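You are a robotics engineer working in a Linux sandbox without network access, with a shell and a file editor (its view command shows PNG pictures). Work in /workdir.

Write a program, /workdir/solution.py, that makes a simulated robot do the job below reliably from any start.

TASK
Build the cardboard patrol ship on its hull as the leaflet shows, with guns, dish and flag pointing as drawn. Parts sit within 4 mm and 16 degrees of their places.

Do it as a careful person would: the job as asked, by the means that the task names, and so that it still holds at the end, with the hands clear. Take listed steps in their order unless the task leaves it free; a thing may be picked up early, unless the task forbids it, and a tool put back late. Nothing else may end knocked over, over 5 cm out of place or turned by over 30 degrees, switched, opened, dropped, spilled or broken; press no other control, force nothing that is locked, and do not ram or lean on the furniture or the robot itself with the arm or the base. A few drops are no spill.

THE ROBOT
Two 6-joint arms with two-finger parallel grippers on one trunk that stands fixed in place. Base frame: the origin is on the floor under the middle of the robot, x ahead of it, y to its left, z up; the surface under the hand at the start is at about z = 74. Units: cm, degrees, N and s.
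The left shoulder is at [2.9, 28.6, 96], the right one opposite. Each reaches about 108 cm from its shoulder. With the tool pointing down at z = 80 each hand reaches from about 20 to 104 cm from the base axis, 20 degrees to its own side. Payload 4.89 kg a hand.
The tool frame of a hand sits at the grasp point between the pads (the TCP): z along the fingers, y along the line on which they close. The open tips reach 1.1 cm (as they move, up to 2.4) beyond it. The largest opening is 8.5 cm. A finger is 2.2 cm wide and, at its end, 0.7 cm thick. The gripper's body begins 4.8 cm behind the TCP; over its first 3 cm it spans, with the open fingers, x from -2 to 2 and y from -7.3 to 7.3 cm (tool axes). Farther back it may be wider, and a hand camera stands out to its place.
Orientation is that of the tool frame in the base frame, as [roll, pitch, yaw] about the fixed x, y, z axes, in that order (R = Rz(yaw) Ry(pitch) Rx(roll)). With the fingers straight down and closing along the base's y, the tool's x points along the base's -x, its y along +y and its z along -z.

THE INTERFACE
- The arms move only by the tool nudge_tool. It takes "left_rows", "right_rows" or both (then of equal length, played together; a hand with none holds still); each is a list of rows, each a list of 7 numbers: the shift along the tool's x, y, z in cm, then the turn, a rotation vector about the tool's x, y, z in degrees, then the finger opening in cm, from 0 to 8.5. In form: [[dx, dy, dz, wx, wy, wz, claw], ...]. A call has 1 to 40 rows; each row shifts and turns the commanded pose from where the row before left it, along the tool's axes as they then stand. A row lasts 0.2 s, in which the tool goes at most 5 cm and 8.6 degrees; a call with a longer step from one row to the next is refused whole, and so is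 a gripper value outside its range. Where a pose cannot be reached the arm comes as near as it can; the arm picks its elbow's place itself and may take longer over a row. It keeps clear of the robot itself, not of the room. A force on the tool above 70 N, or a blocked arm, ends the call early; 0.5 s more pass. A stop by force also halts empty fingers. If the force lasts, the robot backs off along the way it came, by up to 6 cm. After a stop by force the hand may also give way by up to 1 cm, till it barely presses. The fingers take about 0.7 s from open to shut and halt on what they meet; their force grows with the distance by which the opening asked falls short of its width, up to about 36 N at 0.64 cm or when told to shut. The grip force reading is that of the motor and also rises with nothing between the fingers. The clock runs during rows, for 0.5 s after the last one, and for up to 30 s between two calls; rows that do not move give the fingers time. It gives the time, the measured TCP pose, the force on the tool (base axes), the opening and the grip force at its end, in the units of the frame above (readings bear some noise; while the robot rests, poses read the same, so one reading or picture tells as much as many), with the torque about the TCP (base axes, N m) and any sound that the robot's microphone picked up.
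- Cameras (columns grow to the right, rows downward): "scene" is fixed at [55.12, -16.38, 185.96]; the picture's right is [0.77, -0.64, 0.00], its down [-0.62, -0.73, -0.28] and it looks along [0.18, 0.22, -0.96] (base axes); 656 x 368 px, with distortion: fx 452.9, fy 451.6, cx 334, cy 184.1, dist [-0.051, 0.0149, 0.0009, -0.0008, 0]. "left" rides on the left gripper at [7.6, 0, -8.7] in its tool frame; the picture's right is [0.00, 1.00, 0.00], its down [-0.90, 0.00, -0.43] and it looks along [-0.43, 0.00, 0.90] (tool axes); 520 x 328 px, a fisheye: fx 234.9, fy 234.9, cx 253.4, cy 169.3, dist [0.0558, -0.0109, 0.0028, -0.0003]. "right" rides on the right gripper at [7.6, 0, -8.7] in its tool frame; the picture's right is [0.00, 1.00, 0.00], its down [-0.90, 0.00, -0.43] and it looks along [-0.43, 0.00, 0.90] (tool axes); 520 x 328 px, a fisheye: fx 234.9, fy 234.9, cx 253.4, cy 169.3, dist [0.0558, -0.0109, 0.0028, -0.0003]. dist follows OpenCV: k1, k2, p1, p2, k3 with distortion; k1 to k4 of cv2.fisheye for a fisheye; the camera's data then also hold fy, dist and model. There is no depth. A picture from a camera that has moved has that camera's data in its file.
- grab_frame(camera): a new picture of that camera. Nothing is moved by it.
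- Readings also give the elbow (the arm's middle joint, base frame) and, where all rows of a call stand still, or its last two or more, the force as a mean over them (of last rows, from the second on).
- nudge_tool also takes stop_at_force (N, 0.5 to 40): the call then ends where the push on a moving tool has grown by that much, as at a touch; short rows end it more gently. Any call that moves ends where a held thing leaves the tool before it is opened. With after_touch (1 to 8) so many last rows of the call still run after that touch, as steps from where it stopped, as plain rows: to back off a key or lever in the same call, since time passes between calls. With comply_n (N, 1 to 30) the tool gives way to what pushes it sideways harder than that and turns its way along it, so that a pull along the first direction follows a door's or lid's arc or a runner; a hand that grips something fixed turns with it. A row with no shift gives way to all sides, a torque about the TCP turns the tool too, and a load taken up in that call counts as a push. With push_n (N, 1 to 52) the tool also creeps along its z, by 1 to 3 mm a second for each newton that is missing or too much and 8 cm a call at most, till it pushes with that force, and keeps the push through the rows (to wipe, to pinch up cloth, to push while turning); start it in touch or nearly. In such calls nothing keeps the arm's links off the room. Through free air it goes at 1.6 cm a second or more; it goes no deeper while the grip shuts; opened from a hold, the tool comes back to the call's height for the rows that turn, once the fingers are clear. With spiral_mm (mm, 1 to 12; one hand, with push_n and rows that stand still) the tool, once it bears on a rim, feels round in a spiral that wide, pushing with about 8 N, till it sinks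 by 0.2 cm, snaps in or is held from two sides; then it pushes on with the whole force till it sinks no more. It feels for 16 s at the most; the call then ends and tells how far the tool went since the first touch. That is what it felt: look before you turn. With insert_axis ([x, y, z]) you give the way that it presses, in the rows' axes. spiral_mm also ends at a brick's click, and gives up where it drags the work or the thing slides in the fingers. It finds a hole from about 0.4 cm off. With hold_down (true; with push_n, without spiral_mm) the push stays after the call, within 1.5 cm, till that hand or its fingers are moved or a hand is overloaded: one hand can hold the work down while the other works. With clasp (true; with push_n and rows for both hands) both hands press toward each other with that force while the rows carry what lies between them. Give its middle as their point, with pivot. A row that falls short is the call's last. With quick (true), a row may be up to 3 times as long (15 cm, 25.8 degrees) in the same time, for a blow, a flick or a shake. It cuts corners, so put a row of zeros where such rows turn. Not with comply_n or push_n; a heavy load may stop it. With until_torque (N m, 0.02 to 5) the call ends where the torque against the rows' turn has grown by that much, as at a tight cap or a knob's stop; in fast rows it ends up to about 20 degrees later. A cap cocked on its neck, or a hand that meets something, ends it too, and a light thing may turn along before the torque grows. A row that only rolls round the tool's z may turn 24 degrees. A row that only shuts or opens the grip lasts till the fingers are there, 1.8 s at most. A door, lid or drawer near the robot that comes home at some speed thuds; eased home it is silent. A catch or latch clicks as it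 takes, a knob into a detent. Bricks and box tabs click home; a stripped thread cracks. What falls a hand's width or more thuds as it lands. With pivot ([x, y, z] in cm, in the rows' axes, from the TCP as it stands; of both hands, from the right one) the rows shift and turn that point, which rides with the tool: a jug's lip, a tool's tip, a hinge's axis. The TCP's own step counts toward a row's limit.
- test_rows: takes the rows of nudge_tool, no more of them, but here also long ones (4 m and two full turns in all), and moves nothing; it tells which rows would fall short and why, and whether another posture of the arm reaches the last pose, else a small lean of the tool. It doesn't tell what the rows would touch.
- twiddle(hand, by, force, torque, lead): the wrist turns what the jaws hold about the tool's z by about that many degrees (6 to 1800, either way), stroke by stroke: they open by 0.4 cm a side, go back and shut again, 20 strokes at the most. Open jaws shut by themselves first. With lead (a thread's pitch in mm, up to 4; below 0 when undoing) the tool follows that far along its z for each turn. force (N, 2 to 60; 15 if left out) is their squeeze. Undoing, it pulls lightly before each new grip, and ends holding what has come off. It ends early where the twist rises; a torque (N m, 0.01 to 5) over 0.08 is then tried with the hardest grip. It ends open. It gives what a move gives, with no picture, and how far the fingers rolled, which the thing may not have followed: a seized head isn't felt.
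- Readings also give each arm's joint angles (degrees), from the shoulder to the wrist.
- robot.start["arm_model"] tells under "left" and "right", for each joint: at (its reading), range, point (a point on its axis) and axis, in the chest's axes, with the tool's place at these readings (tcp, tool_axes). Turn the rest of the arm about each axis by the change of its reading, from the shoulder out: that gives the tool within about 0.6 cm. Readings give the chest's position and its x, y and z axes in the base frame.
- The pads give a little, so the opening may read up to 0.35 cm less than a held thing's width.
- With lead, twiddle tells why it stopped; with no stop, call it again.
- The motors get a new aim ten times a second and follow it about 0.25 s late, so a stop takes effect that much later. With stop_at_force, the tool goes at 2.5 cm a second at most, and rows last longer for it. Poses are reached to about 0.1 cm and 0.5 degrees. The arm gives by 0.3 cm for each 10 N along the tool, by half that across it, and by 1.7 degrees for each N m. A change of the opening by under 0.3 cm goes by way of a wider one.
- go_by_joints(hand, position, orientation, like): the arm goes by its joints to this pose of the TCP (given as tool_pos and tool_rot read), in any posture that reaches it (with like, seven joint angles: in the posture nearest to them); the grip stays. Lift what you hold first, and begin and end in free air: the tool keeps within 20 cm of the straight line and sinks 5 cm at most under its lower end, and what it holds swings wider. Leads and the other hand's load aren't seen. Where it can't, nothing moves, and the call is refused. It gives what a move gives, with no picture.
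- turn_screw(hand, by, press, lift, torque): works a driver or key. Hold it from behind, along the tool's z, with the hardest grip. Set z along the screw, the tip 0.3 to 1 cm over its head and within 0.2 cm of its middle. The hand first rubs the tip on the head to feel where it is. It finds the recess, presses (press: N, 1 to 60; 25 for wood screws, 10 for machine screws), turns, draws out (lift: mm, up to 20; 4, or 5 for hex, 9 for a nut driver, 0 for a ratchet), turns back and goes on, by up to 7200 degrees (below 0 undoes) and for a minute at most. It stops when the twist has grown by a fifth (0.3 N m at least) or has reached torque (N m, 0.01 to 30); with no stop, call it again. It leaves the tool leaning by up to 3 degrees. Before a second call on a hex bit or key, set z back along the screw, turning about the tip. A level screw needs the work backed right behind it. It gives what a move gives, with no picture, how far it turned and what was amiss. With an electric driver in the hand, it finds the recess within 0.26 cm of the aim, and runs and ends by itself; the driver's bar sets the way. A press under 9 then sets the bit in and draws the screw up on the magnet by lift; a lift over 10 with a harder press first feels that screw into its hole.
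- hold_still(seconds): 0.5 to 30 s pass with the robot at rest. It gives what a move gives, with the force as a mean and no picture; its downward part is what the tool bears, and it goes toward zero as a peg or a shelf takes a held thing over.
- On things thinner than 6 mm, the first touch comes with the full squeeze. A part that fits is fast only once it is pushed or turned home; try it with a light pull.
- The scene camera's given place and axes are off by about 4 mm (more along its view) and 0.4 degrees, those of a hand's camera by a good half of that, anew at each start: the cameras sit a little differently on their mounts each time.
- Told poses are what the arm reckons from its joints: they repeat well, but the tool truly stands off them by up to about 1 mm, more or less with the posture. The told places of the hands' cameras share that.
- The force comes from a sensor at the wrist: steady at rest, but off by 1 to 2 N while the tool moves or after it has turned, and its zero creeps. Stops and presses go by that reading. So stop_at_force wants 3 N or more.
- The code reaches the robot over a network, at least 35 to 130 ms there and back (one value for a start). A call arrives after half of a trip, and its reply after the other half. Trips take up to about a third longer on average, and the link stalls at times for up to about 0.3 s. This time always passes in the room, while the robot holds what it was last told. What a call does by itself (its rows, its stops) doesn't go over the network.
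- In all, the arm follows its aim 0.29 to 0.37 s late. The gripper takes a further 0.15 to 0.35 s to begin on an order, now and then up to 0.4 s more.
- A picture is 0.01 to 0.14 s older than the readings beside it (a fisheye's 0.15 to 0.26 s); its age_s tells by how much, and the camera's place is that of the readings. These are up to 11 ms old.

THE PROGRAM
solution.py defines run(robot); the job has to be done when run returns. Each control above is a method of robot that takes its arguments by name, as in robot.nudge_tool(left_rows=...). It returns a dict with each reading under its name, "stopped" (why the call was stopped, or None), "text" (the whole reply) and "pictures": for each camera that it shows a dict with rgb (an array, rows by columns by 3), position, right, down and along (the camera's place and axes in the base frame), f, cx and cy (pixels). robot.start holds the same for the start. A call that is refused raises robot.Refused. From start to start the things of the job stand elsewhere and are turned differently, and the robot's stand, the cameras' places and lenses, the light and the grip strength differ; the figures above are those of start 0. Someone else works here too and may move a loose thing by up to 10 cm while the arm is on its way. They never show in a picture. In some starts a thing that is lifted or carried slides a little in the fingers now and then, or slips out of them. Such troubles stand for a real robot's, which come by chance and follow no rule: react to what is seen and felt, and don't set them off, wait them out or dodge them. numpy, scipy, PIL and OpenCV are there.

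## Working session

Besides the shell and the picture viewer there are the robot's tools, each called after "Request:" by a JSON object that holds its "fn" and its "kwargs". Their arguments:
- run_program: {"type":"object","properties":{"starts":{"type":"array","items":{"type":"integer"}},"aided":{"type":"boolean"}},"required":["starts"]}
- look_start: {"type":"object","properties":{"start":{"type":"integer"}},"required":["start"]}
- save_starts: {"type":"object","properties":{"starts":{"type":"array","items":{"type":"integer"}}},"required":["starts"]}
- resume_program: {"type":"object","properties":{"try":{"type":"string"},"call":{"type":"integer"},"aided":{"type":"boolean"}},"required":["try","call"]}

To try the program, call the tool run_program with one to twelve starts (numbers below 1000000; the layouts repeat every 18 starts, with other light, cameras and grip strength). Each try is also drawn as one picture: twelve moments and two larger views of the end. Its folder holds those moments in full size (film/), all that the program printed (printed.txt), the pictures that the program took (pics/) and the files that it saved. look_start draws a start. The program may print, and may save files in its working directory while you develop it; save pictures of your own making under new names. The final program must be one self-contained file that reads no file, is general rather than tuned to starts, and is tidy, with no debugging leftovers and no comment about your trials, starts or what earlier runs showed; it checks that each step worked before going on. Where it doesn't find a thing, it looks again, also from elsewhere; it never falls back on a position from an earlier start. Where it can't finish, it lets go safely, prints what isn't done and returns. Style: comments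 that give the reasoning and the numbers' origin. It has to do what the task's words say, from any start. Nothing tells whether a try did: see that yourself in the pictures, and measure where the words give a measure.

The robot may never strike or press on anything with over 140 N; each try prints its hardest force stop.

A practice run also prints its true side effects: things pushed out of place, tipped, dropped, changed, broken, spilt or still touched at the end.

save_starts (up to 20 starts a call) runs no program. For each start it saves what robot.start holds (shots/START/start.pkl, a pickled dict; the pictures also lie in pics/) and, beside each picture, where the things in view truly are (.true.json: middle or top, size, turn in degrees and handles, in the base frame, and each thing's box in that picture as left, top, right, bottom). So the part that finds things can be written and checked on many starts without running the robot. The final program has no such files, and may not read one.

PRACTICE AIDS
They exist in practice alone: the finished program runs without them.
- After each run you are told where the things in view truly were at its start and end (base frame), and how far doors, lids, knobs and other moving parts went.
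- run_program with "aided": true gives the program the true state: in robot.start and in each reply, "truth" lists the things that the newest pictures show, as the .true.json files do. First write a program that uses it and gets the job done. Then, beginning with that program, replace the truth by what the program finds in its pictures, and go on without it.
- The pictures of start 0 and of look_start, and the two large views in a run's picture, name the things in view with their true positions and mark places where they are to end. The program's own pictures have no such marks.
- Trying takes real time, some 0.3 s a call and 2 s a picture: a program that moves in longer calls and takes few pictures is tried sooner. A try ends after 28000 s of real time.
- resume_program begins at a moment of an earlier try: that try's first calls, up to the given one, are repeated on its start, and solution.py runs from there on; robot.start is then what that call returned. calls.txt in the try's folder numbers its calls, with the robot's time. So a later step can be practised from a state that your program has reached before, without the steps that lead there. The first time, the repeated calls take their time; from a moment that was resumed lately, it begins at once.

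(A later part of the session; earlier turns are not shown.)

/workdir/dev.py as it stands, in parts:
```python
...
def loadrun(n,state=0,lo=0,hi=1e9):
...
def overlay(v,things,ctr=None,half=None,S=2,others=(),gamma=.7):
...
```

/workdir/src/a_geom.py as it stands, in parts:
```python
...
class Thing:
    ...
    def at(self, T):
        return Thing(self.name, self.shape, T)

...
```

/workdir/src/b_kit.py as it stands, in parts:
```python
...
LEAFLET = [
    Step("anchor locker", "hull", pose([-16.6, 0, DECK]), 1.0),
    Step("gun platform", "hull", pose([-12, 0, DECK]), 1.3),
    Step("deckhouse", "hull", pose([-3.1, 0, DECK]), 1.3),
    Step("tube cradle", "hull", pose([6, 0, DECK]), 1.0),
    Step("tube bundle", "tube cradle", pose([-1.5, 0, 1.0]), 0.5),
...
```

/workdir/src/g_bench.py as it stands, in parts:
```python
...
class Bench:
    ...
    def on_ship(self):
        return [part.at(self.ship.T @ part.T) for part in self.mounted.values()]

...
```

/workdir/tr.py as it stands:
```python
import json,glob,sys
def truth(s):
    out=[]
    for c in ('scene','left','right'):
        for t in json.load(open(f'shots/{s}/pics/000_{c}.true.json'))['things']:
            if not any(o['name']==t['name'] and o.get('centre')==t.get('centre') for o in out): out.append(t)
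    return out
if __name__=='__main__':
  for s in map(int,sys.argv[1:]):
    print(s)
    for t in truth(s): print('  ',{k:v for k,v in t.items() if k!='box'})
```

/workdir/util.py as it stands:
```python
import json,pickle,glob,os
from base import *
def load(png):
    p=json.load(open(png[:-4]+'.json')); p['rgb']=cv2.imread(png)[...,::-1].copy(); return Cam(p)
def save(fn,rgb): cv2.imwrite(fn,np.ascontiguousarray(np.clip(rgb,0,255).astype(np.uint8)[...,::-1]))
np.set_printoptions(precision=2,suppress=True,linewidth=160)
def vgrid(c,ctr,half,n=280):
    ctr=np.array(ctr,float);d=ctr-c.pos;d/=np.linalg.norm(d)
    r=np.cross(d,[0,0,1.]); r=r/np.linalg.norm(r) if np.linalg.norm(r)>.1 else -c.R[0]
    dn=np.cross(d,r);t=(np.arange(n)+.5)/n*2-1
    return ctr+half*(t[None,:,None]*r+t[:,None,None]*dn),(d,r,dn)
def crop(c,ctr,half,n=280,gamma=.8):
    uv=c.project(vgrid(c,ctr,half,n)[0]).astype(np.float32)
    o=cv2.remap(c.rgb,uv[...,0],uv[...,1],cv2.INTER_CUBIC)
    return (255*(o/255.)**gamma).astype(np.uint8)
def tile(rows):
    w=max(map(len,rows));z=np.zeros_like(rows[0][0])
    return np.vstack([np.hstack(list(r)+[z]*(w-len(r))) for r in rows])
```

Request:
{"fn": "run_program", "kwargs": {"starts": [37,38,39,40,42,44,48,50,51,52,53,47]}}

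```text
start 37: the program ran to its end; ended at 990 s after 501 calls; force stops 0; side effects: none; picture: runs/020_start37/film.png
truly, at the start (base frame, cm): model hull middle [58.5, 8.0, 77.6], turned -90.0 degrees; deckhouse middle [70.1, 33.3, 75.8], turned -87.0 degrees; bridge middle [78.1, 14.4, 75.9], turned -62.0 degrees; mast tower middle [41.6, 17.7, 77.1], turned 135.0 degrees; mast platform middle [70.4, 3.3, 75.0], turned -42.0 degrees; mast middle [75.3, -11.9, 76.1], turned 85.0 degrees; radar dish middle [71.4, -15.9, 75.6], turned -30.0 degrees; red flag middle [80.2, -5.8, 76.2], turned 52.0 degrees; radome middle [49.6, -7.6, 75.1], turned -49.0 degrees; gun platform middle [76.2, 44.3, 75.6], turned -145.0 degrees; main gun middle [39.6, 32.3, 74.9], turned 121.0 degrees; anchor locker middle [63.1, -17.0, 74.7], turned -120.0 degrees; tube cradle middle [57.8, 40.1, 74.7], turned -10.0 degrees; tube bundle middle [68.7, 9.0, 74.7], turned -74.0 degrees; tube bundle middle [77.0, 35.7, 74.7], turned -163.0 degrees; hangar middle [79.3, 1.6, 75.8], turned -83.0 degrees
truly, at the end (base frame, cm): model hull middle [58.5, 8.0, 77.6], turned -90.0 degrees; deckhouse middle [58.5, 11.2, 81.8], turned -90.0 degrees; bridge middle [58.6, 9.2, 84.3], turned -90.0 degrees; mast tower middle [58.5, 7.5, 88.1], turned 89.0 degrees; mast platform middle [58.6, 8.4, 90.0], turned -91.0 degrees; mast middle [58.6, 7.5, 92.1], turned 89.0 degrees; radar dish middle [58.6, 10.0, 91.6], turned -91.0 degrees; red flag middle [58.6, 7.0, 95.4], turned -90.0 degrees; radome middle [58.6, 10.7, 86.1], turned -45.0 degrees; gun platform middle [58.5, 20.0, 81.6], turned -89.0 degrees; main gun middle [58.5, 22.3, 83.1], turned -90.0 degrees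; anchor locker middle [58.5, 24.6, 80.7], turned -90.0 degrees; tube cradle middle [58.5, 2.0, 80.7], turned -90.0 degrees; tube bundle middle [58.5, 3.5, 81.7], turned -90.0 degrees; tube bundle middle [58.6, 0.5, 81.7], turned 90.0 degrees; hangar middle [58.5, -4.0, 81.8], turned -90.0 degrees

start 38: the program ran to its end; ended at 1062 s after 500 calls; force stops 0; side effects: none; picture: runs/020_start38/film.png
truly, at the start (base frame, cm): model hull middle [63.4, 13.6, 77.6], turned -1.0 degrees; deckhouse middle [60.6, 31.6, 75.8], turned 91.0 degrees; bridge middle [59.1, 1.9, 75.9], turned 4.0 degrees; mast tower middle [73.1, -11.7, 77.1], turned 2.0 degrees; mast platform middle [76.1, 1.6, 75.0], turned 70.0 degrees; mast middle [82.1, -23.5, 76.1], turned 129.0 degrees; radar dish middle [67.7, -12.4, 75.6], turned -46.0 degrees; red flag middle [55.1, -22.7, 76.2], turned 101.0 degrees; radome middle [65.7, -31.0, 75.1], turned 97.0 degrees; gun platform middle [74.2, 24.7, 75.6], turned -160.0 degrees; main gun middle [87.0, 25.2, 74.9], turned 54.0 degrees; anchor locker middle [57.4, -34.7, 74.7], turned 122.0 degrees; tube cradle middle [90.3, 14.6, 74.7], turned -72.0 degrees; tube bundle middle [66.8, 0.1, 74.7], turned -89.0 degrees; tube bundle middle [82.1, -12.7, 74.7], turned 24.0 degrees; hangar middle [91.0, 0.6, 75.8], turned -85.0 degrees
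truly, at the end (base frame, cm): model hull middle [63.4, 13.6, 77.6], turned -1.0 degrees; deckhouse middle [60.2, 13.6, 81.8], turned -2.0 degrees; bridge middle [62.2, 13.5, 84.3], turned -2.0 degrees; mast tower middle [63.9, 13.5, 88.1], turned -1.0 degrees; mast platform middle [63.0, 13.5, 90.0], turned 0.0 degrees; mast middle [63.8, 13.5, 92.1], turned 179.0 degrees; radar dish middle [61.3, 13.5, 91.5], turned 0.0 degrees; red flag middle [64.1, 13.5, 95.5], turned -1.0 degrees; radome middle [60.7, 13.6, 86.1], turned 112.0 degrees; gun platform middle [51.4, 13.8, 81.6], turned 179.0 degrees; main gun middle [49.2, 13.8, 83.1], turned -1.0 degrees; anchor locker middle [46.8, 13.8, 80.7], turned 179.0 degrees; tube cradle middle [69.4, 13.4, 80.7], turned -1.0 degrees; tube bundle middle [67.9, 13.5, 81.7], turned -1.0 degrees; tube bundle middle [70.9, 13.5, 81.7], turned -1.0 degrees; hangar middle [75.4, 13.4, 81.8], turned -1.0 degrees

start 39: the program ran to its end; ended at 1196 s after 553 calls; force stops 0; side effects: none; picture: runs/020_start39/film.png
truly, at the start (base frame, cm): model hull middle [61.8, 0.9, 77.6], turned -91.0 degrees; deckhouse middle [77.8, 28.9, 75.8], turned -156.0 degrees; bridge middle [83.0, 4.7, 75.9], turned 5.0 degrees; mast tower middle [79.9, 19.3, 77.1], turned 53.0 degrees; mast platform middle [47.9, -23.9, 75.0], turned 91.0 degrees; mast middle [94.2, -27.5, 76.1], turned 140.0 degrees; radar dish middle [81.3, -20.8, 75.6], turned 142.0 degrees; red flag middle [80.4, -25.1, 76.2], turned -76.0 degrees; radome middle [71.4, -20.7, 75.1], turned -80.0 degrees; gun platform middle [51.4, 9.0, 75.6], turned 145.0 degrees; main gun middle [44.3, 23.8, 74.9], turned 82.0 degrees; anchor locker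 middle [50.6, -35.1, 74.7], turned 61.0 degrees; tube cradle middle [79.7, 12.8, 74.7], turned -90.0 degrees; tube bundle middle [73.5, 0.9, 74.7], turned 27.0 degrees; tube bundle middle [73.4, -7.9, 74.7], turned -154.0 degrees; hangar middle [73.0, 8.2, 75.8], turned 1.0 degrees
truly, at the end (base frame, cm): model hull middle [61.8, 0.9, 77.6], turned -91.0 degrees; deckhouse middle [61.8, 4.0, 81.8], turned -92.0 degrees; bridge middle [61.7, 2.0, 84.3], turned -92.0 degrees; mast tower middle [61.7, 0.3, 88.1], turned -2.0 degrees; mast platform middle [61.7, 1.2, 90.0], turned -92.0 degrees; mast middle [61.7, 0.4, 92.1], turned 178.0 degrees; radar dish middle [61.8, 2.9, 91.5], turned -91.0 degrees; red flag middle [61.6, 0.1, 95.5], turned -91.0 degrees; radome middle [61.8, 3.5, 86.1], turned -167.0 degrees; gun platform middle [62.0, 12.9, 81.6], turned 89.0 degrees; main gun middle [62.0, 15.0, 83.1], turned -90.0 degrees; anchor locker middle [62.1, 17.5, 80.7], turned 89.0 degrees; tube cradle middle [61.6, -5.1, 80.7], turned -91.0 degrees; tube bundle middle [61.7, -3.7, 81.7], turned 89.0 degrees; tube bundle middle [61.5, -6.6, 81.7], turned -91.0 degrees; hangar middle [61.6, -11.1, 81.8], turned -91.0 degrees

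start 40: the program ran to its end; ended at 950 s after 471 calls; force stops 0; side effects: none; picture: runs/020_start40/film.png
truly, at the start (base frame, cm): model hull middle [63.5, 8.0, 77.6], turned -90.0 degrees; deckhouse middle [76.0, 36.2, 75.8], turned -92.0 degrees; bridge middle [73.8, 24.7, 75.9], turned -68.0 degrees; mast tower middle [48.5, 10.1, 77.1], turned -101.0 degrees; mast platform middle [93.0, -19.4, 75.0], turned 118.0 degrees; mast middle [73.3, 14.0, 76.1], turned 26.0 degrees; radar dish middle [86.2, 6.4, 75.6], turned 178.0 degrees; red flag middle [75.9, -7.8, 76.2], turned -130.0 degrees; radome middle [76.1, -25.3, 75.1], turned -105.0 degrees; gun platform middle [45.2, 34.9, 75.6], turned 67.0 degrees; main gun middle [50.7, 17.5, 74.9], turned 76.0 degrees; anchor locker middle [57.9, -19.3, 74.7], turned 148.0 degrees; tube cradle middle [81.7, 22.0, 74.7], turned -93.0 degrees; tube bundle middle [83.0, 14.6, 74.7], turned -117.0 degrees; tube bundle middle [44.0, 19.6, 74.7], turned 133.0 degrees; hangar middle [75.6, -1.0, 75.8], turned 35.0 degrees
truly, at the end (base frame, cm): model hull middle [63.5, 8.0, 77.6], turned -90.0 degrees; deckhouse middle [63.5, 11.1, 81.8], turned -90.0 degrees; bridge middle [63.5, 9.1, 84.3], turned -90.0 degrees; mast tower middle [63.5, 7.4, 88.1], turned -90.0 degrees; mast platform middle [63.5, 8.3, 90.0], turned -90.0 degrees; mast middle [63.5, 7.5, 92.1], turned 0.0 degrees; radar dish middle [63.6, 10.0, 91.5], turned -90.0 degrees; red flag middle [63.6, 7.1, 95.5], turned -90.0 degrees; radome middle [63.5, 10.6, 86.1], turned -67.0 degrees; gun platform middle [63.5, 20.0, 81.6], turned 90.0 degrees; main gun middle [63.5, 22.2, 83.1], turned -90.0 degrees; anchor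 locker middle [63.5, 24.6, 80.7], turned -180.0 degrees; tube cradle middle [63.5, 2.0, 80.7], turned -90.0 degrees; tube bundle middle [63.5, 3.5, 81.7], turned -90.0 degrees; tube bundle middle [63.6, 0.5, 81.7], turned 90.0 degrees; hangar middle [63.5, -4.0, 81.8], turned -90.0 degrees

start 42: the program ran to its end; ended at 951 s after 471 calls; force stops 0; side effects: none; picture: runs/020_start42/film.png
truly, at the start (base frame, cm): model hull middle [62.4, 17.4, 77.6], turned -89.0 degrees; deckhouse middle [74.0, 38.6, 75.8], turned -94.0 degrees; bridge middle [78.1, 22.6, 75.9], turned 117.0 degrees; mast tower middle [61.7, 44.1, 77.1], turned -119.0 degrees; mast platform middle [71.9, 4.7, 75.0], turned 74.0 degrees; mast middle [82.8, -5.1, 76.1], turned 9.0 degrees; radar dish middle [84.9, -10.9, 75.6], turned -116.0 degrees; red flag middle [72.6, -17.6, 76.2], turned -25.0 degrees; radome middle [52.7, 8.4, 75.1], turned 65.0 degrees; gun platform middle [52.6, 37.4, 75.6], turned -141.0 degrees; main gun middle [48.9, 44.9, 74.9], turned -150.0 degrees; anchor locker middle [79.3, 5.8, 74.7], turned -64.0 degrees; tube cradle middle [88.2, 43.8, 74.7], turned -31.0 degrees; tube bundle middle [82.6, 32.2, 74.7], turned 19.0 degrees; tube bundle middle [89.9, -17.2, 74.7], turned -83.0 degrees; hangar middle [78.5, 13.6, 75.8], turned -81.0 degrees
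truly, at the end (base frame, cm): model hull middle [62.4, 17.4, 77.6], turned -89.0 degrees; deckhouse middle [62.3, 20.6, 81.8], turned -90.0 degrees; bridge middle [62.4, 18.6, 84.3], turned -90.0 degrees; mast tower middle [62.4, 16.8, 88.1], turned -179.0 degrees; mast platform middle [62.4, 17.8, 90.0], turned -89.0 degrees; mast middle [62.4, 16.9, 92.1], turned 1.0 degrees; radar dish middle [62.4, 19.4, 91.5], turned -89.0 degrees; red flag middle [62.4, 16.5, 95.4], turned -90.0 degrees; radome middle [62.4, 20.0, 86.1], turned 93.0 degrees; gun platform middle [62.2, 29.4, 81.6], turned -89.0 degrees; main gun middle [62.2, 31.6, 83.1], turned -89.0 degrees; anchor locker middle [62.2, 34.0, 80.7], turned 1.0 degrees; tube cradle middle [62.4, 11.4, 80.7], turned -89.0 degrees; tube bundle middle [62.4, 12.8, 81.7], turned 91.0 degrees; tube bundle middle [62.4, 9.9, 81.7], turned -89.0 degrees; hangar middle [62.5, 5.4, 81.8], turned -89.0 degrees

start 44: the program ran to its end; ended at 1071 s after 516 calls; force stops 0; side effects: none; picture: runs/020_start44/film.png
truly, at the start (base frame, cm): model hull middle [73.4, 11.0, 77.6], turned -90.0 degrees; deckhouse middle [89.1, 43.4, 75.8], turned 58.0 degrees; bridge middle [88.7, 19.2, 75.9], turned -76.0 degrees; mast tower middle [93.7, 8.9, 77.1], turned 131.0 degrees; mast platform middle [87.8, 8.4, 75.0], turned 103.0 degrees; mast middle [96.1, -0.4, 76.1], turned -152.0 degrees; radar dish middle [82.3, -7.9, 75.6], turned 24.0 degrees; red flag middle [59.1, 18.6, 76.2], turned 33.0 degrees; radome middle [62.4, -8.3, 75.1], turned 154.0 degrees; gun platform middle [61.5, 31.9, 75.6], turned 150.0 degrees; main gun middle [72.5, 48.2, 74.9], turned -29.0 degrees; anchor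 locker middle [56.9, -10.2, 74.7], turned -27.0 degrees; tube cradle middle [84.3, 30.0, 74.7], turned 179.0 degrees; tube bundle middle [95.6, 18.6, 74.7], turned 26.0 degrees; tube bundle middle [77.7, 38.6, 74.7], turned -17.0 degrees; hangar middle [73.4, -15.6, 75.8], turned 24.0 degrees
truly, at the end (base frame, cm): model hull middle [73.4, 11.0, 77.6], turned -90.0 degrees; deckhouse middle [73.3, 14.1, 81.8], turned -90.0 degrees; bridge middle [73.3, 12.1, 84.3], turned -90.0 degrees; mast tower middle [73.3, 10.4, 88.1], turned 180.0 degrees; mast platform middle [73.3, 11.3, 90.0], turned -91.0 degrees; mast middle [73.3, 10.5, 92.1], turned -91.0 degrees; radar dish middle [73.3, 13.0, 91.5], turned -91.0 degrees; red flag middle [73.3, 10.1, 95.5], turned -91.0 degrees; radome middle [73.3, 13.6, 86.1], turned 146.0 degrees; gun platform middle [73.3, 22.9, 81.6], turned 90.0 degrees; main gun middle [73.3, 25.2, 83.1], turned -90.0 degrees; anchor locker middle [73.3, 27.5, 80.7], turned 0.0 degrees; tube cradle middle [73.4, 5.0, 80.7], turned 90.0 degrees; tube bundle middle [73.4, 6.5, 81.7], turned 90.0 degrees; tube bundle middle [73.4, 3.5, 81.7], turned -90.0 degrees; hangar middle [73.5, -1.1, 81.8], turned -90.0 degrees

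start 48: the program ran to its end; ended at 844 s after 441 calls; force stops 0; side effects: none; picture: runs/020_start48/film.png
truly, at the start (base frame, cm): model hull middle [58.5, -7.0, 77.6], turned -90.0 degrees; deckhouse middle [70.2, 15.0, 75.8], turned 85.0 degrees; bridge middle [74.8, -1.9, 75.9], turned 158.0 degrees; mast tower middle [40.4, -20.3, 77.1], turned 91.0 degrees; mast platform middle [47.4, -3.2, 75.0], turned -41.0 degrees; mast middle [67.9, 0.8, 76.1], turned 10.0 degrees; radar dish middle [56.0, -33.1, 75.6], turned -168.0 degrees; red flag middle [69.8, -13.9, 76.2], turned 107.0 degrees; radome middle [46.8, -29.2, 75.1], turned -73.0 degrees; gun platform middle [39.3, 26.6, 75.6], turned 123.0 degrees; main gun middle [45.9, 17.2, 74.9], turned 7.0 degrees; anchor locker middle [56.5, -44.3, 74.7], turned 120.0 degrees; tube cradle middle [59.3, 22.6, 74.7], turned 138.0 degrees; tube bundle middle [72.3, -8.7, 74.7], turned 74.0 degrees; tube bundle middle [71.4, 26.0, 74.7], turned 73.0 degrees; hangar middle [76.8, -22.0, 75.8], turned 105.0 degrees
truly, at the end (base frame, cm): model hull middle [58.5, -7.0, 77.6], turned -90.0 degrees; deckhouse middle [58.5, -3.9, 81.8], turned -90.0 degrees; bridge middle [58.5, -5.9, 84.3], turned -90.0 degrees; mast tower middle [58.5, -7.6, 88.1], turned 91.0 degrees; mast platform middle [58.4, -6.7, 90.0], turned -89.0 degrees; mast middle [58.4, -7.5, 92.1], turned 91.0 degrees; radar dish middle [58.4, -5.0, 91.5], turned -90.0 degrees; red flag middle [58.4, -7.9, 95.4], turned -90.0 degrees; radome middle [58.5, -4.3, 86.1], turned -47.0 degrees; gun platform middle [58.5, 5.0, 81.6], turned 90.0 degrees; main gun middle [58.5, 7.3, 83.1], turned -90.0 degrees;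 anchor locker middle [58.5, 9.6, 80.7], turned -180.0 degrees; tube cradle middle [58.5, -13.0, 80.7], turned 90.0 degrees; tube bundle middle [58.5, -11.6, 81.7], turned 90.0 degrees; tube bundle middle [58.5, -14.5, 81.7], turned 90.0 degrees; hangar middle [58.5, -19.0, 81.8], turned -90.0 degrees

start 50: the program ran to its end; ended at 837 s after 447 calls; force stops 0; side effects: none; picture: runs/020_start50/film.png
truly, at the start (base frame, cm): model hull middle [56.0, 7.4, 77.6], turned 71.0 degrees; deckhouse middle [85.0, 39.1, 75.8], turned -169.0 degrees; bridge middle [74.8, 24.1, 75.9], turned -95.0 degrees; mast tower middle [85.9, -0.6, 77.1], turned 49.0 degrees; mast platform middle [86.6, -22.6, 75.0], turned 87.0 degrees; mast middle [86.2, 22.7, 76.1], turned 18.0 degrees; radar dish middle [76.0, -4.3, 75.6], turned -24.0 degrees; red flag middle [71.8, -15.3, 76.2], turned 129.0 degrees; radome middle [56.9, -24.6, 75.1], turned 115.0 degrees; gun platform middle [66.8, 34.0, 75.6], turned 132.0 degrees; main gun middle [60.3, 41.6, 74.9], turned 44.0 degrees; anchor locker middle [64.4, -19.9, 74.7], turned -180.0 degrees; tube cradle middle [87.1, 28.8, 74.7], turned -77.0 degrees; tube bundle middle [73.8, 14.7, 74.7], turned 140.0 degrees; tube bundle middle [74.8, 32.8, 74.7], turned 179.0 degrees; hangar middle [79.4, 6.8, 75.8], turned -82.0 degrees
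truly, at the end (base frame, cm): model hull middle [56.0, 7.4, 77.6], turned 71.0 degrees; deckhouse middle [54.9, 4.4, 81.8], turned 71.0 degrees; bridge middle [55.6, 6.3, 84.3], turned 71.0 degrees; mast tower middle [56.2, 7.9, 88.1], turned -19.0 degrees; mast platform middle [55.9, 7.0, 90.0], turned 71.0 degrees; mast middle [56.2, 7.8, 92.1], turned -19.0 degrees; radar dish middle [55.4, 5.5, 91.5], turned 70.0 degrees; red flag middle [56.3, 8.2, 95.5], turned 71.0 degrees; radome middle [55.1, 4.9, 86.1], turned 153.0 degrees; gun platform middle [52.0, -4.0, 81.6], turned 71.0 degrees; main gun middle [51.3, -6.1, 83.1], turned 71.0 degrees; anchor locker middle [50.5, -8.3, 80.7], turned 161.0 degrees; tube cradle middle [58.0, 13.0, 80.7], turned -109.0 degrees; tube bundle middle [57.5, 11.6, 81.7], turned 71.0 degrees; tube bundle middle [58.5, 14.5, 81.7], turned -109.0 degrees; hangar middle [60.0, 18.7, 81.8], turned 71.0 degrees

start 51: the program ran to its end; ended at 940 s after 477 calls; force stops 0; side effects: none; picture: runs/020_start51/film.png
truly, at the start (base frame, cm): model hull middle [64.2, 11.7, 77.6], turned -91.0 degrees; deckhouse middle [77.8, 44.8, 75.8], turned 90.0 degrees; bridge middle [75.7, 26.0, 75.9], turned -90.0 degrees; mast tower middle [53.0, 14.8, 77.1], turned 172.0 degrees; mast platform middle [83.6, 32.9, 75.0], turned -28.0 degrees; mast middle [39.0, -2.2, 76.1], turned 63.0 degrees; radar dish middle [65.3, -13.0, 75.6], turned 116.0 degrees; red flag middle [46.5, -16.6, 76.2], turned -137.0 degrees; radome middle [82.0, -19.1, 75.1], turned -118.0 degrees; gun platform middle [69.3, 36.9, 75.6], turned 18.0 degrees; main gun middle [55.8, 43.1, 74.9], turned 122.0 degrees; anchor locker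 middle [68.6, -20.6, 74.7], turned -45.0 degrees; tube cradle middle [84.5, 25.1, 74.7], turned -97.0 degrees; tube bundle middle [84.1, 14.7, 74.7], turned 8.0 degrees; tube bundle middle [75.8, 14.1, 74.7], turned 14.0 degrees; hangar middle [76.4, -2.6, 75.8], turned 165.0 degrees
truly, at the end (base frame, cm): model hull middle [64.2, 11.7, 77.6], turned -91.0 degrees; deckhouse middle [64.3, 14.9, 81.8], turned -91.0 degrees; bridge middle [64.4, 12.9, 84.3], turned -91.0 degrees; mast tower middle [64.3, 11.2, 88.1], turned 179.0 degrees; mast platform middle [64.4, 12.1, 90.0], turned -91.0 degrees; mast middle [64.4, 11.2, 92.1], turned 90.0 degrees; radar dish middle [64.4, 13.7, 91.5], turned -91.0 degrees; red flag middle [64.4, 10.9, 95.5], turned -90.0 degrees; radome middle [64.4, 14.4, 86.1], turned -91.0 degrees; gun platform middle [64.5, 23.7, 81.6], turned 89.0 degrees; main gun middle [64.5, 25.9, 83.1], turned -91.0 degrees; anchor locker middle [64.6, 28.3, 80.7], turned -1.0 degrees; tube cradle middle [64.1, 5.8, 80.7], turned -92.0 degrees; tube bundle middle [64.1, 4.3, 81.7], turned -92.0 degrees; tube bundle middle [64.1, 7.3, 81.7], turned 89.0 degrees; hangar middle [64.1, -0.3, 81.8], turned -91.0 degrees

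start 52: the program ran to its end; ended at 780 s after 438 calls; force stops 0; side effects: none; picture: runs/020_start52/film.png
truly, at the start (base frame, cm): model hull middle [58.5, -2.0, 77.6], turned -90.0 degrees; deckhouse middle [81.5, 25.8, 75.8], turned 177.0 degrees; bridge middle [69.0, 13.3, 75.9], turned -64.0 degrees; mast tower middle [55.4, 24.6, 77.1], turned 90.0 degrees; mast platform middle [72.9, -30.1, 75.0], turned -12.0 degrees; mast middle [38.3, -9.3, 76.1], turned 94.0 degrees; radar dish middle [58.2, -30.9, 75.6], turned -16.0 degrees; red flag middle [44.8, -8.4, 76.2], turned -112.0 degrees; radome middle [39.7, -14.0, 75.1], turned -76.0 degrees; gun platform middle [45.5, 9.5, 75.6], turned 119.0 degrees; main gun middle [71.0, 29.9, 74.9], turned -4.0 degrees; anchor locker middle [69.8, -10.9, 74.7], turned 96.0 degrees; tube cradle middle [78.2, 11.8, 74.7], turned -79.0 degrees; tube bundle middle [71.0, 3.7, 74.7], turned -157.0 degrees; tube bundle middle [79.3, 4.4, 74.7], turned 79.0 degrees; hangar middle [73.5, -5.0, 75.8], turned 18.0 degrees
truly, at the end (base frame, cm): model hull middle [58.5, -2.0, 77.6], turned -90.0 degrees; deckhouse middle [58.5, 1.2, 81.8], turned -90.0 degrees; bridge middle [58.5, -0.9, 84.3], turned -90.0 degrees; mast tower middle [58.5, -2.5, 88.1], turned 90.0 degrees; mast platform middle [58.6, -1.6, 90.0], turned -91.0 degrees; mast middle [58.5, -2.5, 92.1], turned 89.0 degrees; radar dish middle [58.6, 0.0, 91.6], turned -91.0 degrees; red flag middle [58.5, -3.0, 95.4], turned -90.0 degrees; radome middle [58.6, 0.6, 86.1], turned -73.0 degrees; gun platform middle [58.5, 10.1, 81.6], turned 90.0 degrees; main gun middle [58.5, 12.3, 83.1], turned -90.0 degrees; anchor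 locker middle [58.5, 14.6, 80.7], turned 90.0 degrees; tube cradle middle [58.5, -7.9, 80.7], turned -89.0 degrees; tube bundle middle [58.5, -6.5, 81.7], turned -90.0 degrees; tube bundle middle [58.5, -9.4, 81.7], turned 91.0 degrees; hangar middle [58.5, -14.0, 81.8], turned -90.0 degrees

start 53: the program ran to its end; ended at 910 s after 473 calls; force stops 0; side effects: none; picture: runs/020_start53/film.png
truly, at the start (base frame, cm): model hull middle [66.5, -3.2, 77.6], turned 91.0 degrees; deckhouse middle [80.8, 25.4, 75.8], turned -91.0 degrees; bridge middle [89.0, -4.1, 75.9], turned -164.0 degrees; mast tower middle [78.7, 35.2, 77.1], turned 124.0 degrees; mast platform middle [79.0, -4.0, 75.0], turned -42.0 degrees; mast middle [88.9, 2.1, 76.1], turned 81.0 degrees; radar dish middle [79.6, -15.3, 75.6], turned -167.0 degrees; red flag middle [67.7, -28.0, 76.2], turned -73.0 degrees; radome middle [88.1, -14.3, 75.1], turned 106.0 degrees; gun platform middle [59.5, 24.1, 75.6], turned 73.0 degrees; main gun middle [66.2, 24.3, 74.9], turned 96.0 degrees; anchor locker middle [71.2, -34.3, 74.7], turned -150.0 degrees; tube cradle middle [81.5, 14.6, 74.7], turned -118.0 degrees; tube bundle middle [83.4, 2.0, 74.7], turned -82.0 degrees; tube bundle middle [75.7, 4.1, 74.7], turned -12.0 degrees; hangar middle [86.5, -25.3, 75.8], turned 4.0 degrees
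truly, at the end (base frame, cm): model hull middle [66.5, -3.2, 77.6], turned 91.0 degrees; deckhouse middle [66.6, -6.4, 81.8], turned 92.0 degrees; bridge middle [66.5, -4.4, 84.3], turned 92.0 degrees; mast tower middle [66.5, -2.7, 88.1], turned 92.0 degrees; mast platform middle [66.5, -3.6, 90.0], turned 92.0 degrees; mast middle [66.5, -2.7, 92.1], turned 2.0 degrees; radar dish middle [66.5, -5.2, 91.6], turned 92.0 degrees; red flag middle [66.5, -2.2, 95.4], turned 92.0 degrees; radome middle [66.6, -5.9, 86.1], turned 137.0 degrees; gun platform middle [66.9, -15.2, 81.6], turned 91.0 degrees; main gun middle [66.9, -17.4, 83.1], turned 91.0 degrees; anchor locker middle [67.0, -19.8, 80.7], turned -179.0 degrees; tube cradle middle [66.4, 2.8, 80.7], turned -88.0 degrees; tube bundle middle [66.4, 4.3, 81.7], turned -88.0 degrees; tube bundle middle [66.5, 1.3, 81.7], turned -88.0 degrees; hangar middle [66.2, 8.8, 81.8], turned 91.0 degrees

start 47: the program ran to its end; ended at 1577 s after 693 calls; force stops 0; side effects: none; picture: runs/020_start47/film.png
truly, at the start (base frame, cm): model hull middle [73.5, -2.0, 77.6], turned -90.0 degrees; deckhouse middle [53.3, 30.0, 75.8], turned 63.0 degrees; bridge middle [80.3, 29.5, 75.9], turned 117.0 degrees; mast tower middle [93.8, 0.6, 77.1], turned 142.0 degrees; mast platform middle [84.7, 7.3, 75.0], turned 164.0 degrees; mast middle [84.9, -20.6, 76.1], turned 143.0 degrees; radar dish middle [63.6, 2.5, 75.6], turned 80.0 degrees; red flag middle [83.1, -28.4, 76.2], turned 82.0 degrees; radome middle [104.5, -32.4, 75.1], turned -131.0 degrees; gun platform middle [64.8, 30.3, 75.6], turned 89.0 degrees; main gun middle [58.9, -8.0, 74.9], turned 31.0 degrees; anchor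 locker middle [84.3, -13.9, 74.7], turned 76.0 degrees; tube cradle middle [95.4, 31.3, 74.7], turned -114.0 degrees; tube bundle middle [87.6, -0.5, 74.7], turned -84.0 degrees; tube bundle middle [96.0, -25.0, 74.7], turned -27.0 degrees; hangar middle [92.9, -7.2, 75.8], turned -86.0 degrees
truly, at the end (base frame, cm): model hull middle [73.5, -2.0, 77.6], turned -90.0 degrees; deckhouse middle [73.6, 1.2, 81.8], turned -90.0 degrees; bridge middle [73.6, -0.8, 84.3], turned -91.0 degrees; mast tower middle [73.6, -2.4, 88.1], turned 90.0 degrees; mast platform middle [73.6, -1.5, 90.0], turned -90.0 degrees; mast middle [73.6, -2.4, 92.1], turned 180.0 degrees; radar dish middle [73.6, 0.2, 91.5], turned -90.0 degrees; red flag middle [73.6, -2.7, 95.5], turned -90.0 degrees; radome middle [73.6, 0.7, 86.1], turned 138.0 degrees; gun platform middle [73.5, 10.1, 81.6], turned -90.0 degrees; main gun middle [73.5, 12.2, 83.1], turned -90.0 degrees; anchor locker middle [73.5, 14.6, 80.7], turned 90.0 degrees; tube cradle middle [73.5, -7.9, 80.7], turned -90.0 degrees; tube bundle middle [73.4, -6.4, 81.7], turned -90.0 degrees; tube bundle middle [73.5, -9.4, 81.7], turned -90.0 degrees; hangar middle [73.5, -14.0, 81.8], turned -90.0 degrees
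```

```bash
cd /workdir && cat > s.sh <<'E'
#!/bin/bash
for d in runs/$1_start*; do echo -n "== ${d#*start}: "; grep -E "STEP.*RELAY|TROUBLE|FAILED|PRACTICEDROP|All parts|Not mounted|Traceback|GONE|SEEK|Warning" $d/printed.txt | sed -E 's/ lean ([0-9]+)\.[0-9]+/ l\1/; s/ cost.*//; s/STEP //; s/RELAY //; s/TROUBLE it has slipped.*/SLIP/; s/TROUBLE it is not where it was/MOVED/; s/PRACTICEDROP/PD/; s/ +/ /g; s/(SEEK [a-z ]+-?[0-9.]+).*/\1/; s/All parts are mounted./OK/' | tr '\n' ';'; echo; done
E
chmod +x s.sh; ./s.sh 020; cp -r src src_v4
```

```text
== 37:  315 MOVED; 327 SEEK main gun 0.70; 417 SLIP; 429 SEEK mast 0.62;OK;
== 38:  118 tube cradle left l0 w 5.40 0>0 ; 203 SLIP; 215 SEEK helideck 0.85;OK;
== 39:  303 SLIP; 315 SEEK radome 0.63; 439 SEEK radar dish 0.69; 451 radar dish left l40 w 1.40 89>0 ;OK;
== 40:  212 SLIP; 224 SEEK bridge 0.61;OK;
== 42:  348 MOVED; 361 SEEK mast platform 0.69;OK;
== 44:  75 TROUBLE it has slid in the fingers; 315 MOVED; 327 SEEK small gun 0.71;OK;
== 47:  69 MOVED; 81 SEEK anchor locker 0.68; 119 SLIP; 131 SEEK gun platform 0.71; 143 gun platform left l0 w 3.70 95>95 ; 151 SLIP; 163 SEEK gun platform 0.72; 175 gun platform left l0 w 3.70 95>95 ; 198 gun platform left l40 w 3.70 95>0 ; 264 SLIP; 276 SEEK tube cradle 0.82; 491 SLIP; 503 SEEK radome 0.75; 579 TROUBLE it has slid in the fingers;OK;
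== 48: OK;
== 50: OK;
== 51:  121 MOVED; 133 SEEK tube cradle 0.82;OK;
== 52: OK;
== 53:  162 TROUBLE it has slid in the fingers;OK;
```

```bash
cd /workdir && awk '$1>=405 && $1<=439' runs/020_start39/printed.txt | grep -v " mv .*w 8\.[45]" | sed -E 's/ +/ /g; s/ M \[[^]]*\]//' | cut -c1-200
```

```text
 405 mv r 28 [61.8 9.12 98.85] e [-0.08 -0.04 -0.03] 0.23 F [ 2.93 -2.62 -0.33] w 1.40 
 406 load 0 0.58 [-0. 0.05 -0. ] 0.00 0.65 [ 0. 0.04 -0.05] 0.01 0.66 [ 0.08 0.05 -0.14] 1.33
 406 ship [0.05 0.02 0.04|-0.0 -0.0 -0.0] [0.08 0.02 0.07|-0.0 -0.0 -0.0] [61.78 0.9 74.08] 0.57 0.59
 407 mv r 8 [61.79 1.6 94.89] e [-0.03 0.01 0.01] 0.23 F [ 2.96 -2.56 -0.23] w 1.40 
 408 load 0 0.55 [-0. -0.01 -0. ] 0.00 0.57 [-0. -0.01 -0.04] 0.01 0.48 [-0.32 -0.01 0.37] 1.65
 408 ship [0.06 0.02 0.09|0.0 -0.0 0.0] [0.06 0.02 0.09|0.0 -0.0 0.0] [61.77 0.89 74.13] 0.57 0.59
 408 parent [0.02 -0.03 0.22|0.0 -0.0 -1.1] 0.38
 409 mv r 3 [61.85 1.52 94.49] e [0.05 0.01 0.06] 0.24 F [ 2.85 -2.38 -0.2 ] w 1.40 
 410 mv r 7 [61.85 1.55 93.81] e [0.05 0.04 0.03] 0.24 F [ 2.9 -2.88 -0.05] w 1.40 
 410 PROBE [0.05 0.04 0.03] F [ 0.05 -0.5 0.15]
 411 mv r 3 [61.79 1.6 93.45] e [-0.01 0.09 0.22] 0.22 F [0. 1.8 4.3] w 1.40 
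 411 DOWN [-0.01 0.09 0.27] [0. 1.8 4.3]
 412 mv r 3 [61.75 1.53 93.24] e [-0.05 0.02 0.01] 0.33 F [-0.11 0.58 0.92] w 2.41 
 413 extra {'heard': 'thud'}
 413 mv r 7 [61.78 1.56 97.96] e [-0.02 0.05 0.02] 0.33 F [-0.24 0.04 -0.39] w 2.41 
 414 SEATED [0.05 -0.01 0.06|-0.7 0.4 -1.3] 0.28
 415 mv r 23 [ 42.06 -59.95 109.97] e [ 0.06 0.05 -0.03] 0.22 F [-2.09 1.63 -0.37] w 2.41 
 427 ship [-0.05 0.04 -0.18|0.0 -0.0 0.2] [-0.04 0.04 -0.18|0.0 -0.0 0.2] [61.82 0.93 73.95] 0.57 0.59
 427 EXAM radar dish [64.69 -1.1 78.25] [ 0.14 -0.99 0.08] like 0.48 flat 0.18 odd 0.30 ev 3.43 (np.float64(3.0), array([ 0.3, -0. , -0.9]))
 439 ship [0.00 0.02 0.02|-0.0 0.0 -0.1] [0.00 0.02 0.02|-0.0 0.0 -0.1] [61.83 0.93 73.97] 0.56 0.58
 439 SEEK radar dish 0.69 [75. 5.6 74.7] 88; 0.69 [75. 5.6 74.7] 88; 0.69 [75. 5.6 74.7] 88;
```

```bash
cd /workdir && cat > t3.py <<'E'
from dev import *
import re
np.set_printoptions(precision=2,suppress=True,linewidth=200)
R={}
num=lambda l:[float(x) for x in re.findall(r'-?\d+\.\d*(?:e[-+]\d+)?',l)]
for d in sorted(glob.glob('runs/019_*')+glob.glob('runs/020_*')):
    for l in open(d+'/printed.txt'):
        if 'CHECKPOINT' in l:st=int(l.split()[2]);par=[0]*7
        if '  ship [' in l:sz=num(l)[14]-74
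        if '  parent ' in l:par=num(l)
        if ' mv ' in l:F=np.array(num(l)[7:10])
        if 'PROBE' in l:pf=num(l)[3:6];F0=F-pf
        if 'DOWN' in l:dn=num(l);R.setdefault(st,[]).append([sz,par[2],np.hypot(*par[:2]),par[6],np.hypot(*(F-F0)[:2]),(F-F0)[2],dn[2],pf[2]])
for st,r in R.items():
    r=np.array(r);print('%2d %-9s'%(st,LEAFLET[st].name[:9]),' '.join('%s %.2f..%.2f'%(n,r[:,k].min(),r[:,k].max()) for k,n in enumerate(['sz','pz'])),'pxy %.2f sup %.2f Fxy %.1f Fz %.1f dz %.2f'%(r[:,2].max(),r[:,3].min(),*r[:,4:7].max(0)))
print(np.array(R[17])[:,[0,1,3,4,5]].T)
H,B,V=loadrun('20_39',17,404,414)
p=B.on_ship()[16]
save('tmp/a.png',np.hstack([overlay(V[k],[p]+([V[k].load.at(V[k].tool@V[k].load.T)] if V[k].load else []),p.middle,65,4) for k in (406,408,414)]))
E
python t3.py
```

```text
 0 anchor lo sz -0.26..0.16 pz 0.00..0.00 pxy 0.00 sup 0.00 Fxy 2.4 Fz 0.7 dz 0.14
 1 gun platf sz 0.04..0.16 pz 0.00..0.00 pxy 0.00 sup 0.00 Fxy 5.5 Fz 2.1 dz 0.11
 2 deckhouse sz 0.02..0.18 pz 0.00..0.00 pxy 0.00 sup 0.00 Fxy 5.8 Fz 11.2 dz 0.10
 3 tube crad sz 0.00..0.14 pz 0.00..0.00 pxy 0.00 sup 0.00 Fxy 5.3 Fz 0.8 dz 0.11
 4 tube bund sz 0.00..0.14 pz -0.06..0.04 pxy 0.04 sup 0.66 Fxy 5.2 Fz 2.6 dz 0.13
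 5 tube bund sz -0.01..0.14 pz -0.06..0.02 pxy 0.04 sup 0.63 Fxy 6.5 Fz 6.3 dz 0.15
 6 helideck  sz -0.02..0.10 pz 0.00..0.00 pxy 0.00 sup 0.00 Fxy 2.3 Fz 1.7 dz 0.13
 7 hangar    sz -0.02..0.07 pz 0.00..0.00 pxy 0.00 sup 0.00 Fxy 6.3 Fz 1.7 dz 0.10
 8 bridge    sz -0.02..0.13 pz -0.01..0.05 pxy 0.06 sup 0.75 Fxy 4.0 Fz 6.0 dz 0.12
 9 small gun sz -0.04..0.09 pz -0.02..0.05 pxy 0.05 sup 0.69 Fxy 11.4 Fz 3.2 dz 0.09
10 small gun sz -0.01..0.09 pz -0.04..0.05 pxy 0.04 sup 0.68 Fxy 8.8 Fz 5.4 dz 0.61
11 small gun sz 0.00..0.10 pz -0.03..0.04 pxy 0.06 sup 0.65 Fxy 7.7 Fz 4.8 dz 0.12
12 small gun sz -0.02..0.09 pz -0.08..0.03 pxy 0.06 sup 0.67 Fxy 4.4 Fz 1.8 dz 0.13
13 radome    sz -0.01..0.10 pz -0.15..0.02 pxy 0.09 sup 0.53 Fxy 1.5 Fz 1.4 dz 0.11
14 main gun  sz -0.01..0.12 pz -0.04..0.08 pxy 0.04 sup 0.60 Fxy 15.2 Fz 3.3 dz 0.14
15 mast towe sz -0.02..0.12 pz -0.12..-0.02 pxy 0.11 sup 0.67 Fxy 2.7 Fz 1.3 dz 0.15
16 mast plat sz -0.03..0.11 pz -0.05..0.03 pxy 0.15 sup 0.44 Fxy 5.5 Fz 3.5 dz 0.13
17 radar dis sz -0.03..0.13 pz -0.08..0.22 pxy 0.17 sup 0.38 Fxy 7.1 Fz 4.5 dz 0.27
18 mast      sz -0.02..0.11 pz -0.06..0.12 pxy 0.21 sup 0.42 Fxy 1.9 Fz 1.0 dz 0.09
19 red flag  sz -0.04..0.10 pz -0.05..0.09 pxy 0.19 sup 0.54 Fxy 9.7 Fz 7.2 dz 0.10
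[[  0.06  -0.01  -0.01  -0.01   0.13   0.03   0.02   0.12   0.02   0.02   0.03   0.     0.02  -0.03  -0.01]
 [  0.07  -0.07  -0.08   0.1    0.22   0.08   0.03  -0.08  -0.02   0.    -0.    -0.05   0.01   0.01   0.02]
 [  0.41   0.62   0.62   0.65   0.38   0.57   0.67   0.45   0.62   0.68   0.69   0.65   0.61   0.6    0.59]
 [  0.5    5.27   2.98   0.26   5.06   1.28   7.13   0.53   3.22   6.14   1.02   0.91   2.86   2.57   1.72]
 [ -0.54   0.77  -0.99   0.27   4.5    0.31  -3.12  -1.23  -1.41   1.08   0.22  -3.52 -10.01   0.74   1.73]]
```

View /workdir/tmp/a.png

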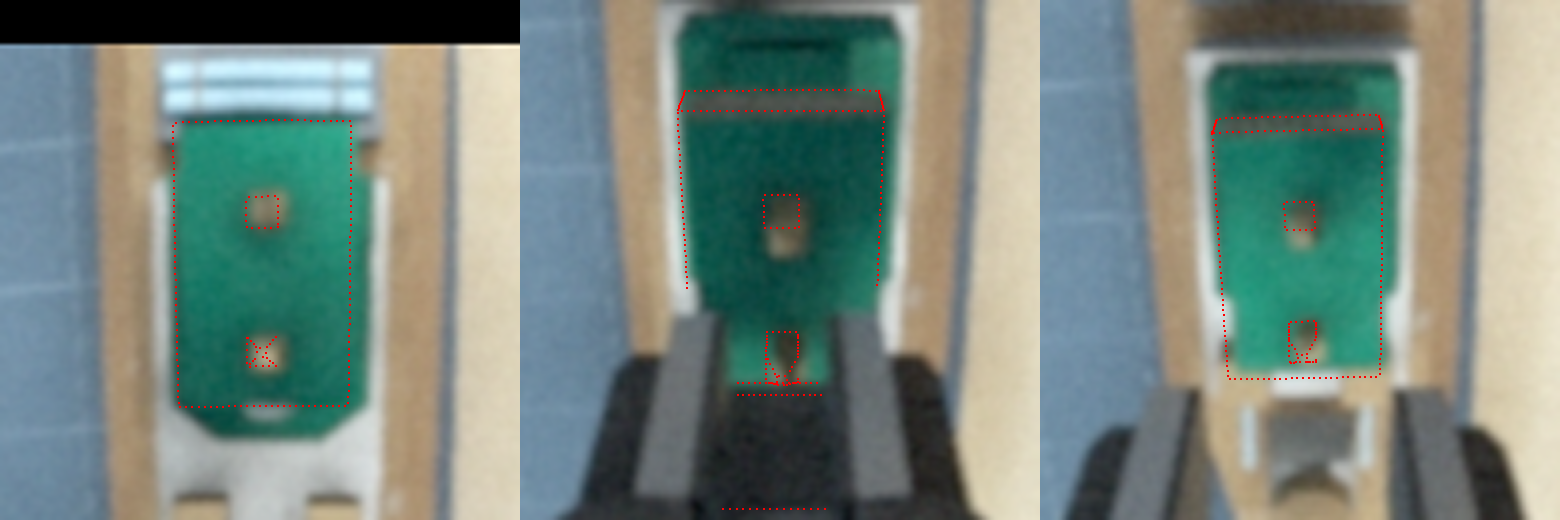

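```bash
cd /workdir && grep -H -E "DOWN \[.* 0\.(2[5-9]|[3-9])[0-9 ]*\] \[" runs/0{15,16,19,20}_*/printed.txt | cut -c1-100; f=$(grep -l -E "DOWN \[.* 0\.61\]" runs/0{19,20}_*/printed.txt); grep -B9 -A4 -E "DOWN \[.* 0\.61\]" $f | sed -E 's/ +/ /g; s/ M \[[^]]*\]//' | cut -c1-150; echo; grep -c "PROBE" runs/020_*/printed.txt | cut -d: -f2 | tr '\n' ' '; grep -h heard runs/020_*/printed.txt | wc -l;  grep -h -B7 -A1 "TROUBLE it has slid" runs/020_*/printed.txt | grep -E "load|STEP" | cut -c1-150
```

```text
runs/016_start27/printed.txt: 201   DOWN [ 0.01 -0.02  0.42] [ 0.7 -0.7  0.1]
runs/020_start39/printed.txt: 411   DOWN [-0.01  0.09  0.27] [0.  1.8 4.3]
runs/020_start47/printed.txt: 424   DOWN [ 0.02 -0.08  0.61] [-0.3 -0.8  0.2]
 419 ship [0.00 -0.03 0.02|0.0 -0.0 -0.1] [0.00 -0.03 0.03|0.0 -0.0 -0.1] [73.52 -1.94 74. ] 0.69 0.71
 420 mv r 8 [71.82 4.78 87.07] e [-0.02 0.03 0.06] 0.30 F [-0.4 -0.3 -0.47] w 1.40 
 421 load 0 0.72 [-0. 0.05 -0. ] 0.00 0.72 [-0. 0.05 -0.01] 0.00 0.72 [-0.04 0.05 0.05] 0.24
 421 ship [-0.01 -0.02 0.06|-0.0 -0.0 0.0] [-0.01 -0.02 0.06|-0.0 -0.0 0.0] [73.53 -1.93 74.03] 0.67 0.69
 421 parent [0.01 0.01 0.05|0.0 0.0 -0.1] 0.74
 422 mv r 4 [71.9 4.72 86.35] e [ 0.01 -0.04 -0.02] 0.36 F [-0.48 -0.72 0.09] w 1.40 
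 423 mv r 7 [71.87 4.7 85.81] e [-0.02 -0.06 0.09] 0.36 F [-0.54 -1.42 1.35] w 1.40 
 423 PROBE [-0.02 -0.06 0.09] F [-0.06 -0.7 1.26]
 424 mv r 3 [71.91 4.68 85.73] e [ 0.02 -0.08 0.56] 0.23 F [-0.3 -0.8 0.2] w 1.40 stopped in row 3 (right hand): the force on the tool changed by as m
 424 DOWN [ 0.02 -0.08 0.61] [-0.3 -0.8 0.2]
 425 mv r 3 [71.97 4.75 85.74] e [0.06 0.07 0.01] 0.10 F [-0.13 -0.47 -0.24] w 2.04 
 426 mv r 6 [71.92 4.74 88.71] e [ 0.01 0.06 -0.03] 0.00 F [ 0.2 -0.05 -0.49] w 2.04 
 427 SEATED [0.08 0.02 -0.10|0.6 0.7 -1.8] 0.71
 428 mv r 27 [ 41.79 -59.77 110.22] e [-0.21 0.23 0.22] 0.22 F [-1.2 -0.79 -2.31] w 2.04 

20 20 22 20 20 20 22 21 22 20 20 21 4
  75   load 2 0.53 [-0.01  0.   -0.01] 0.02 0.68 [-0.   -0.   -0.08] 0.01 0.80 [-0.19 -0.    0.19] 0.18
 579   load 2 0.29 [-0.    0.01 -0.  ] 0.09 0.62 [-0.01  0.02  0.37] 0.15 0.76 [-0.09  0.04  0.5 ] 2.59
 160   load 1 0.57 [ 0.01 -0.    0.01] 0.02 0.76 [ 0.   -0.01  0.11] 0.02 0.83 [ 0.1   0.05 -0.12] 51.66
 162   load 2 0.48 [-0.01  0.02 -0.01] 0.01 0.74 [ 0.   0.  -0.1] 0.01 0.85 [ 0.13 -0.   -0.27] 6.03
```

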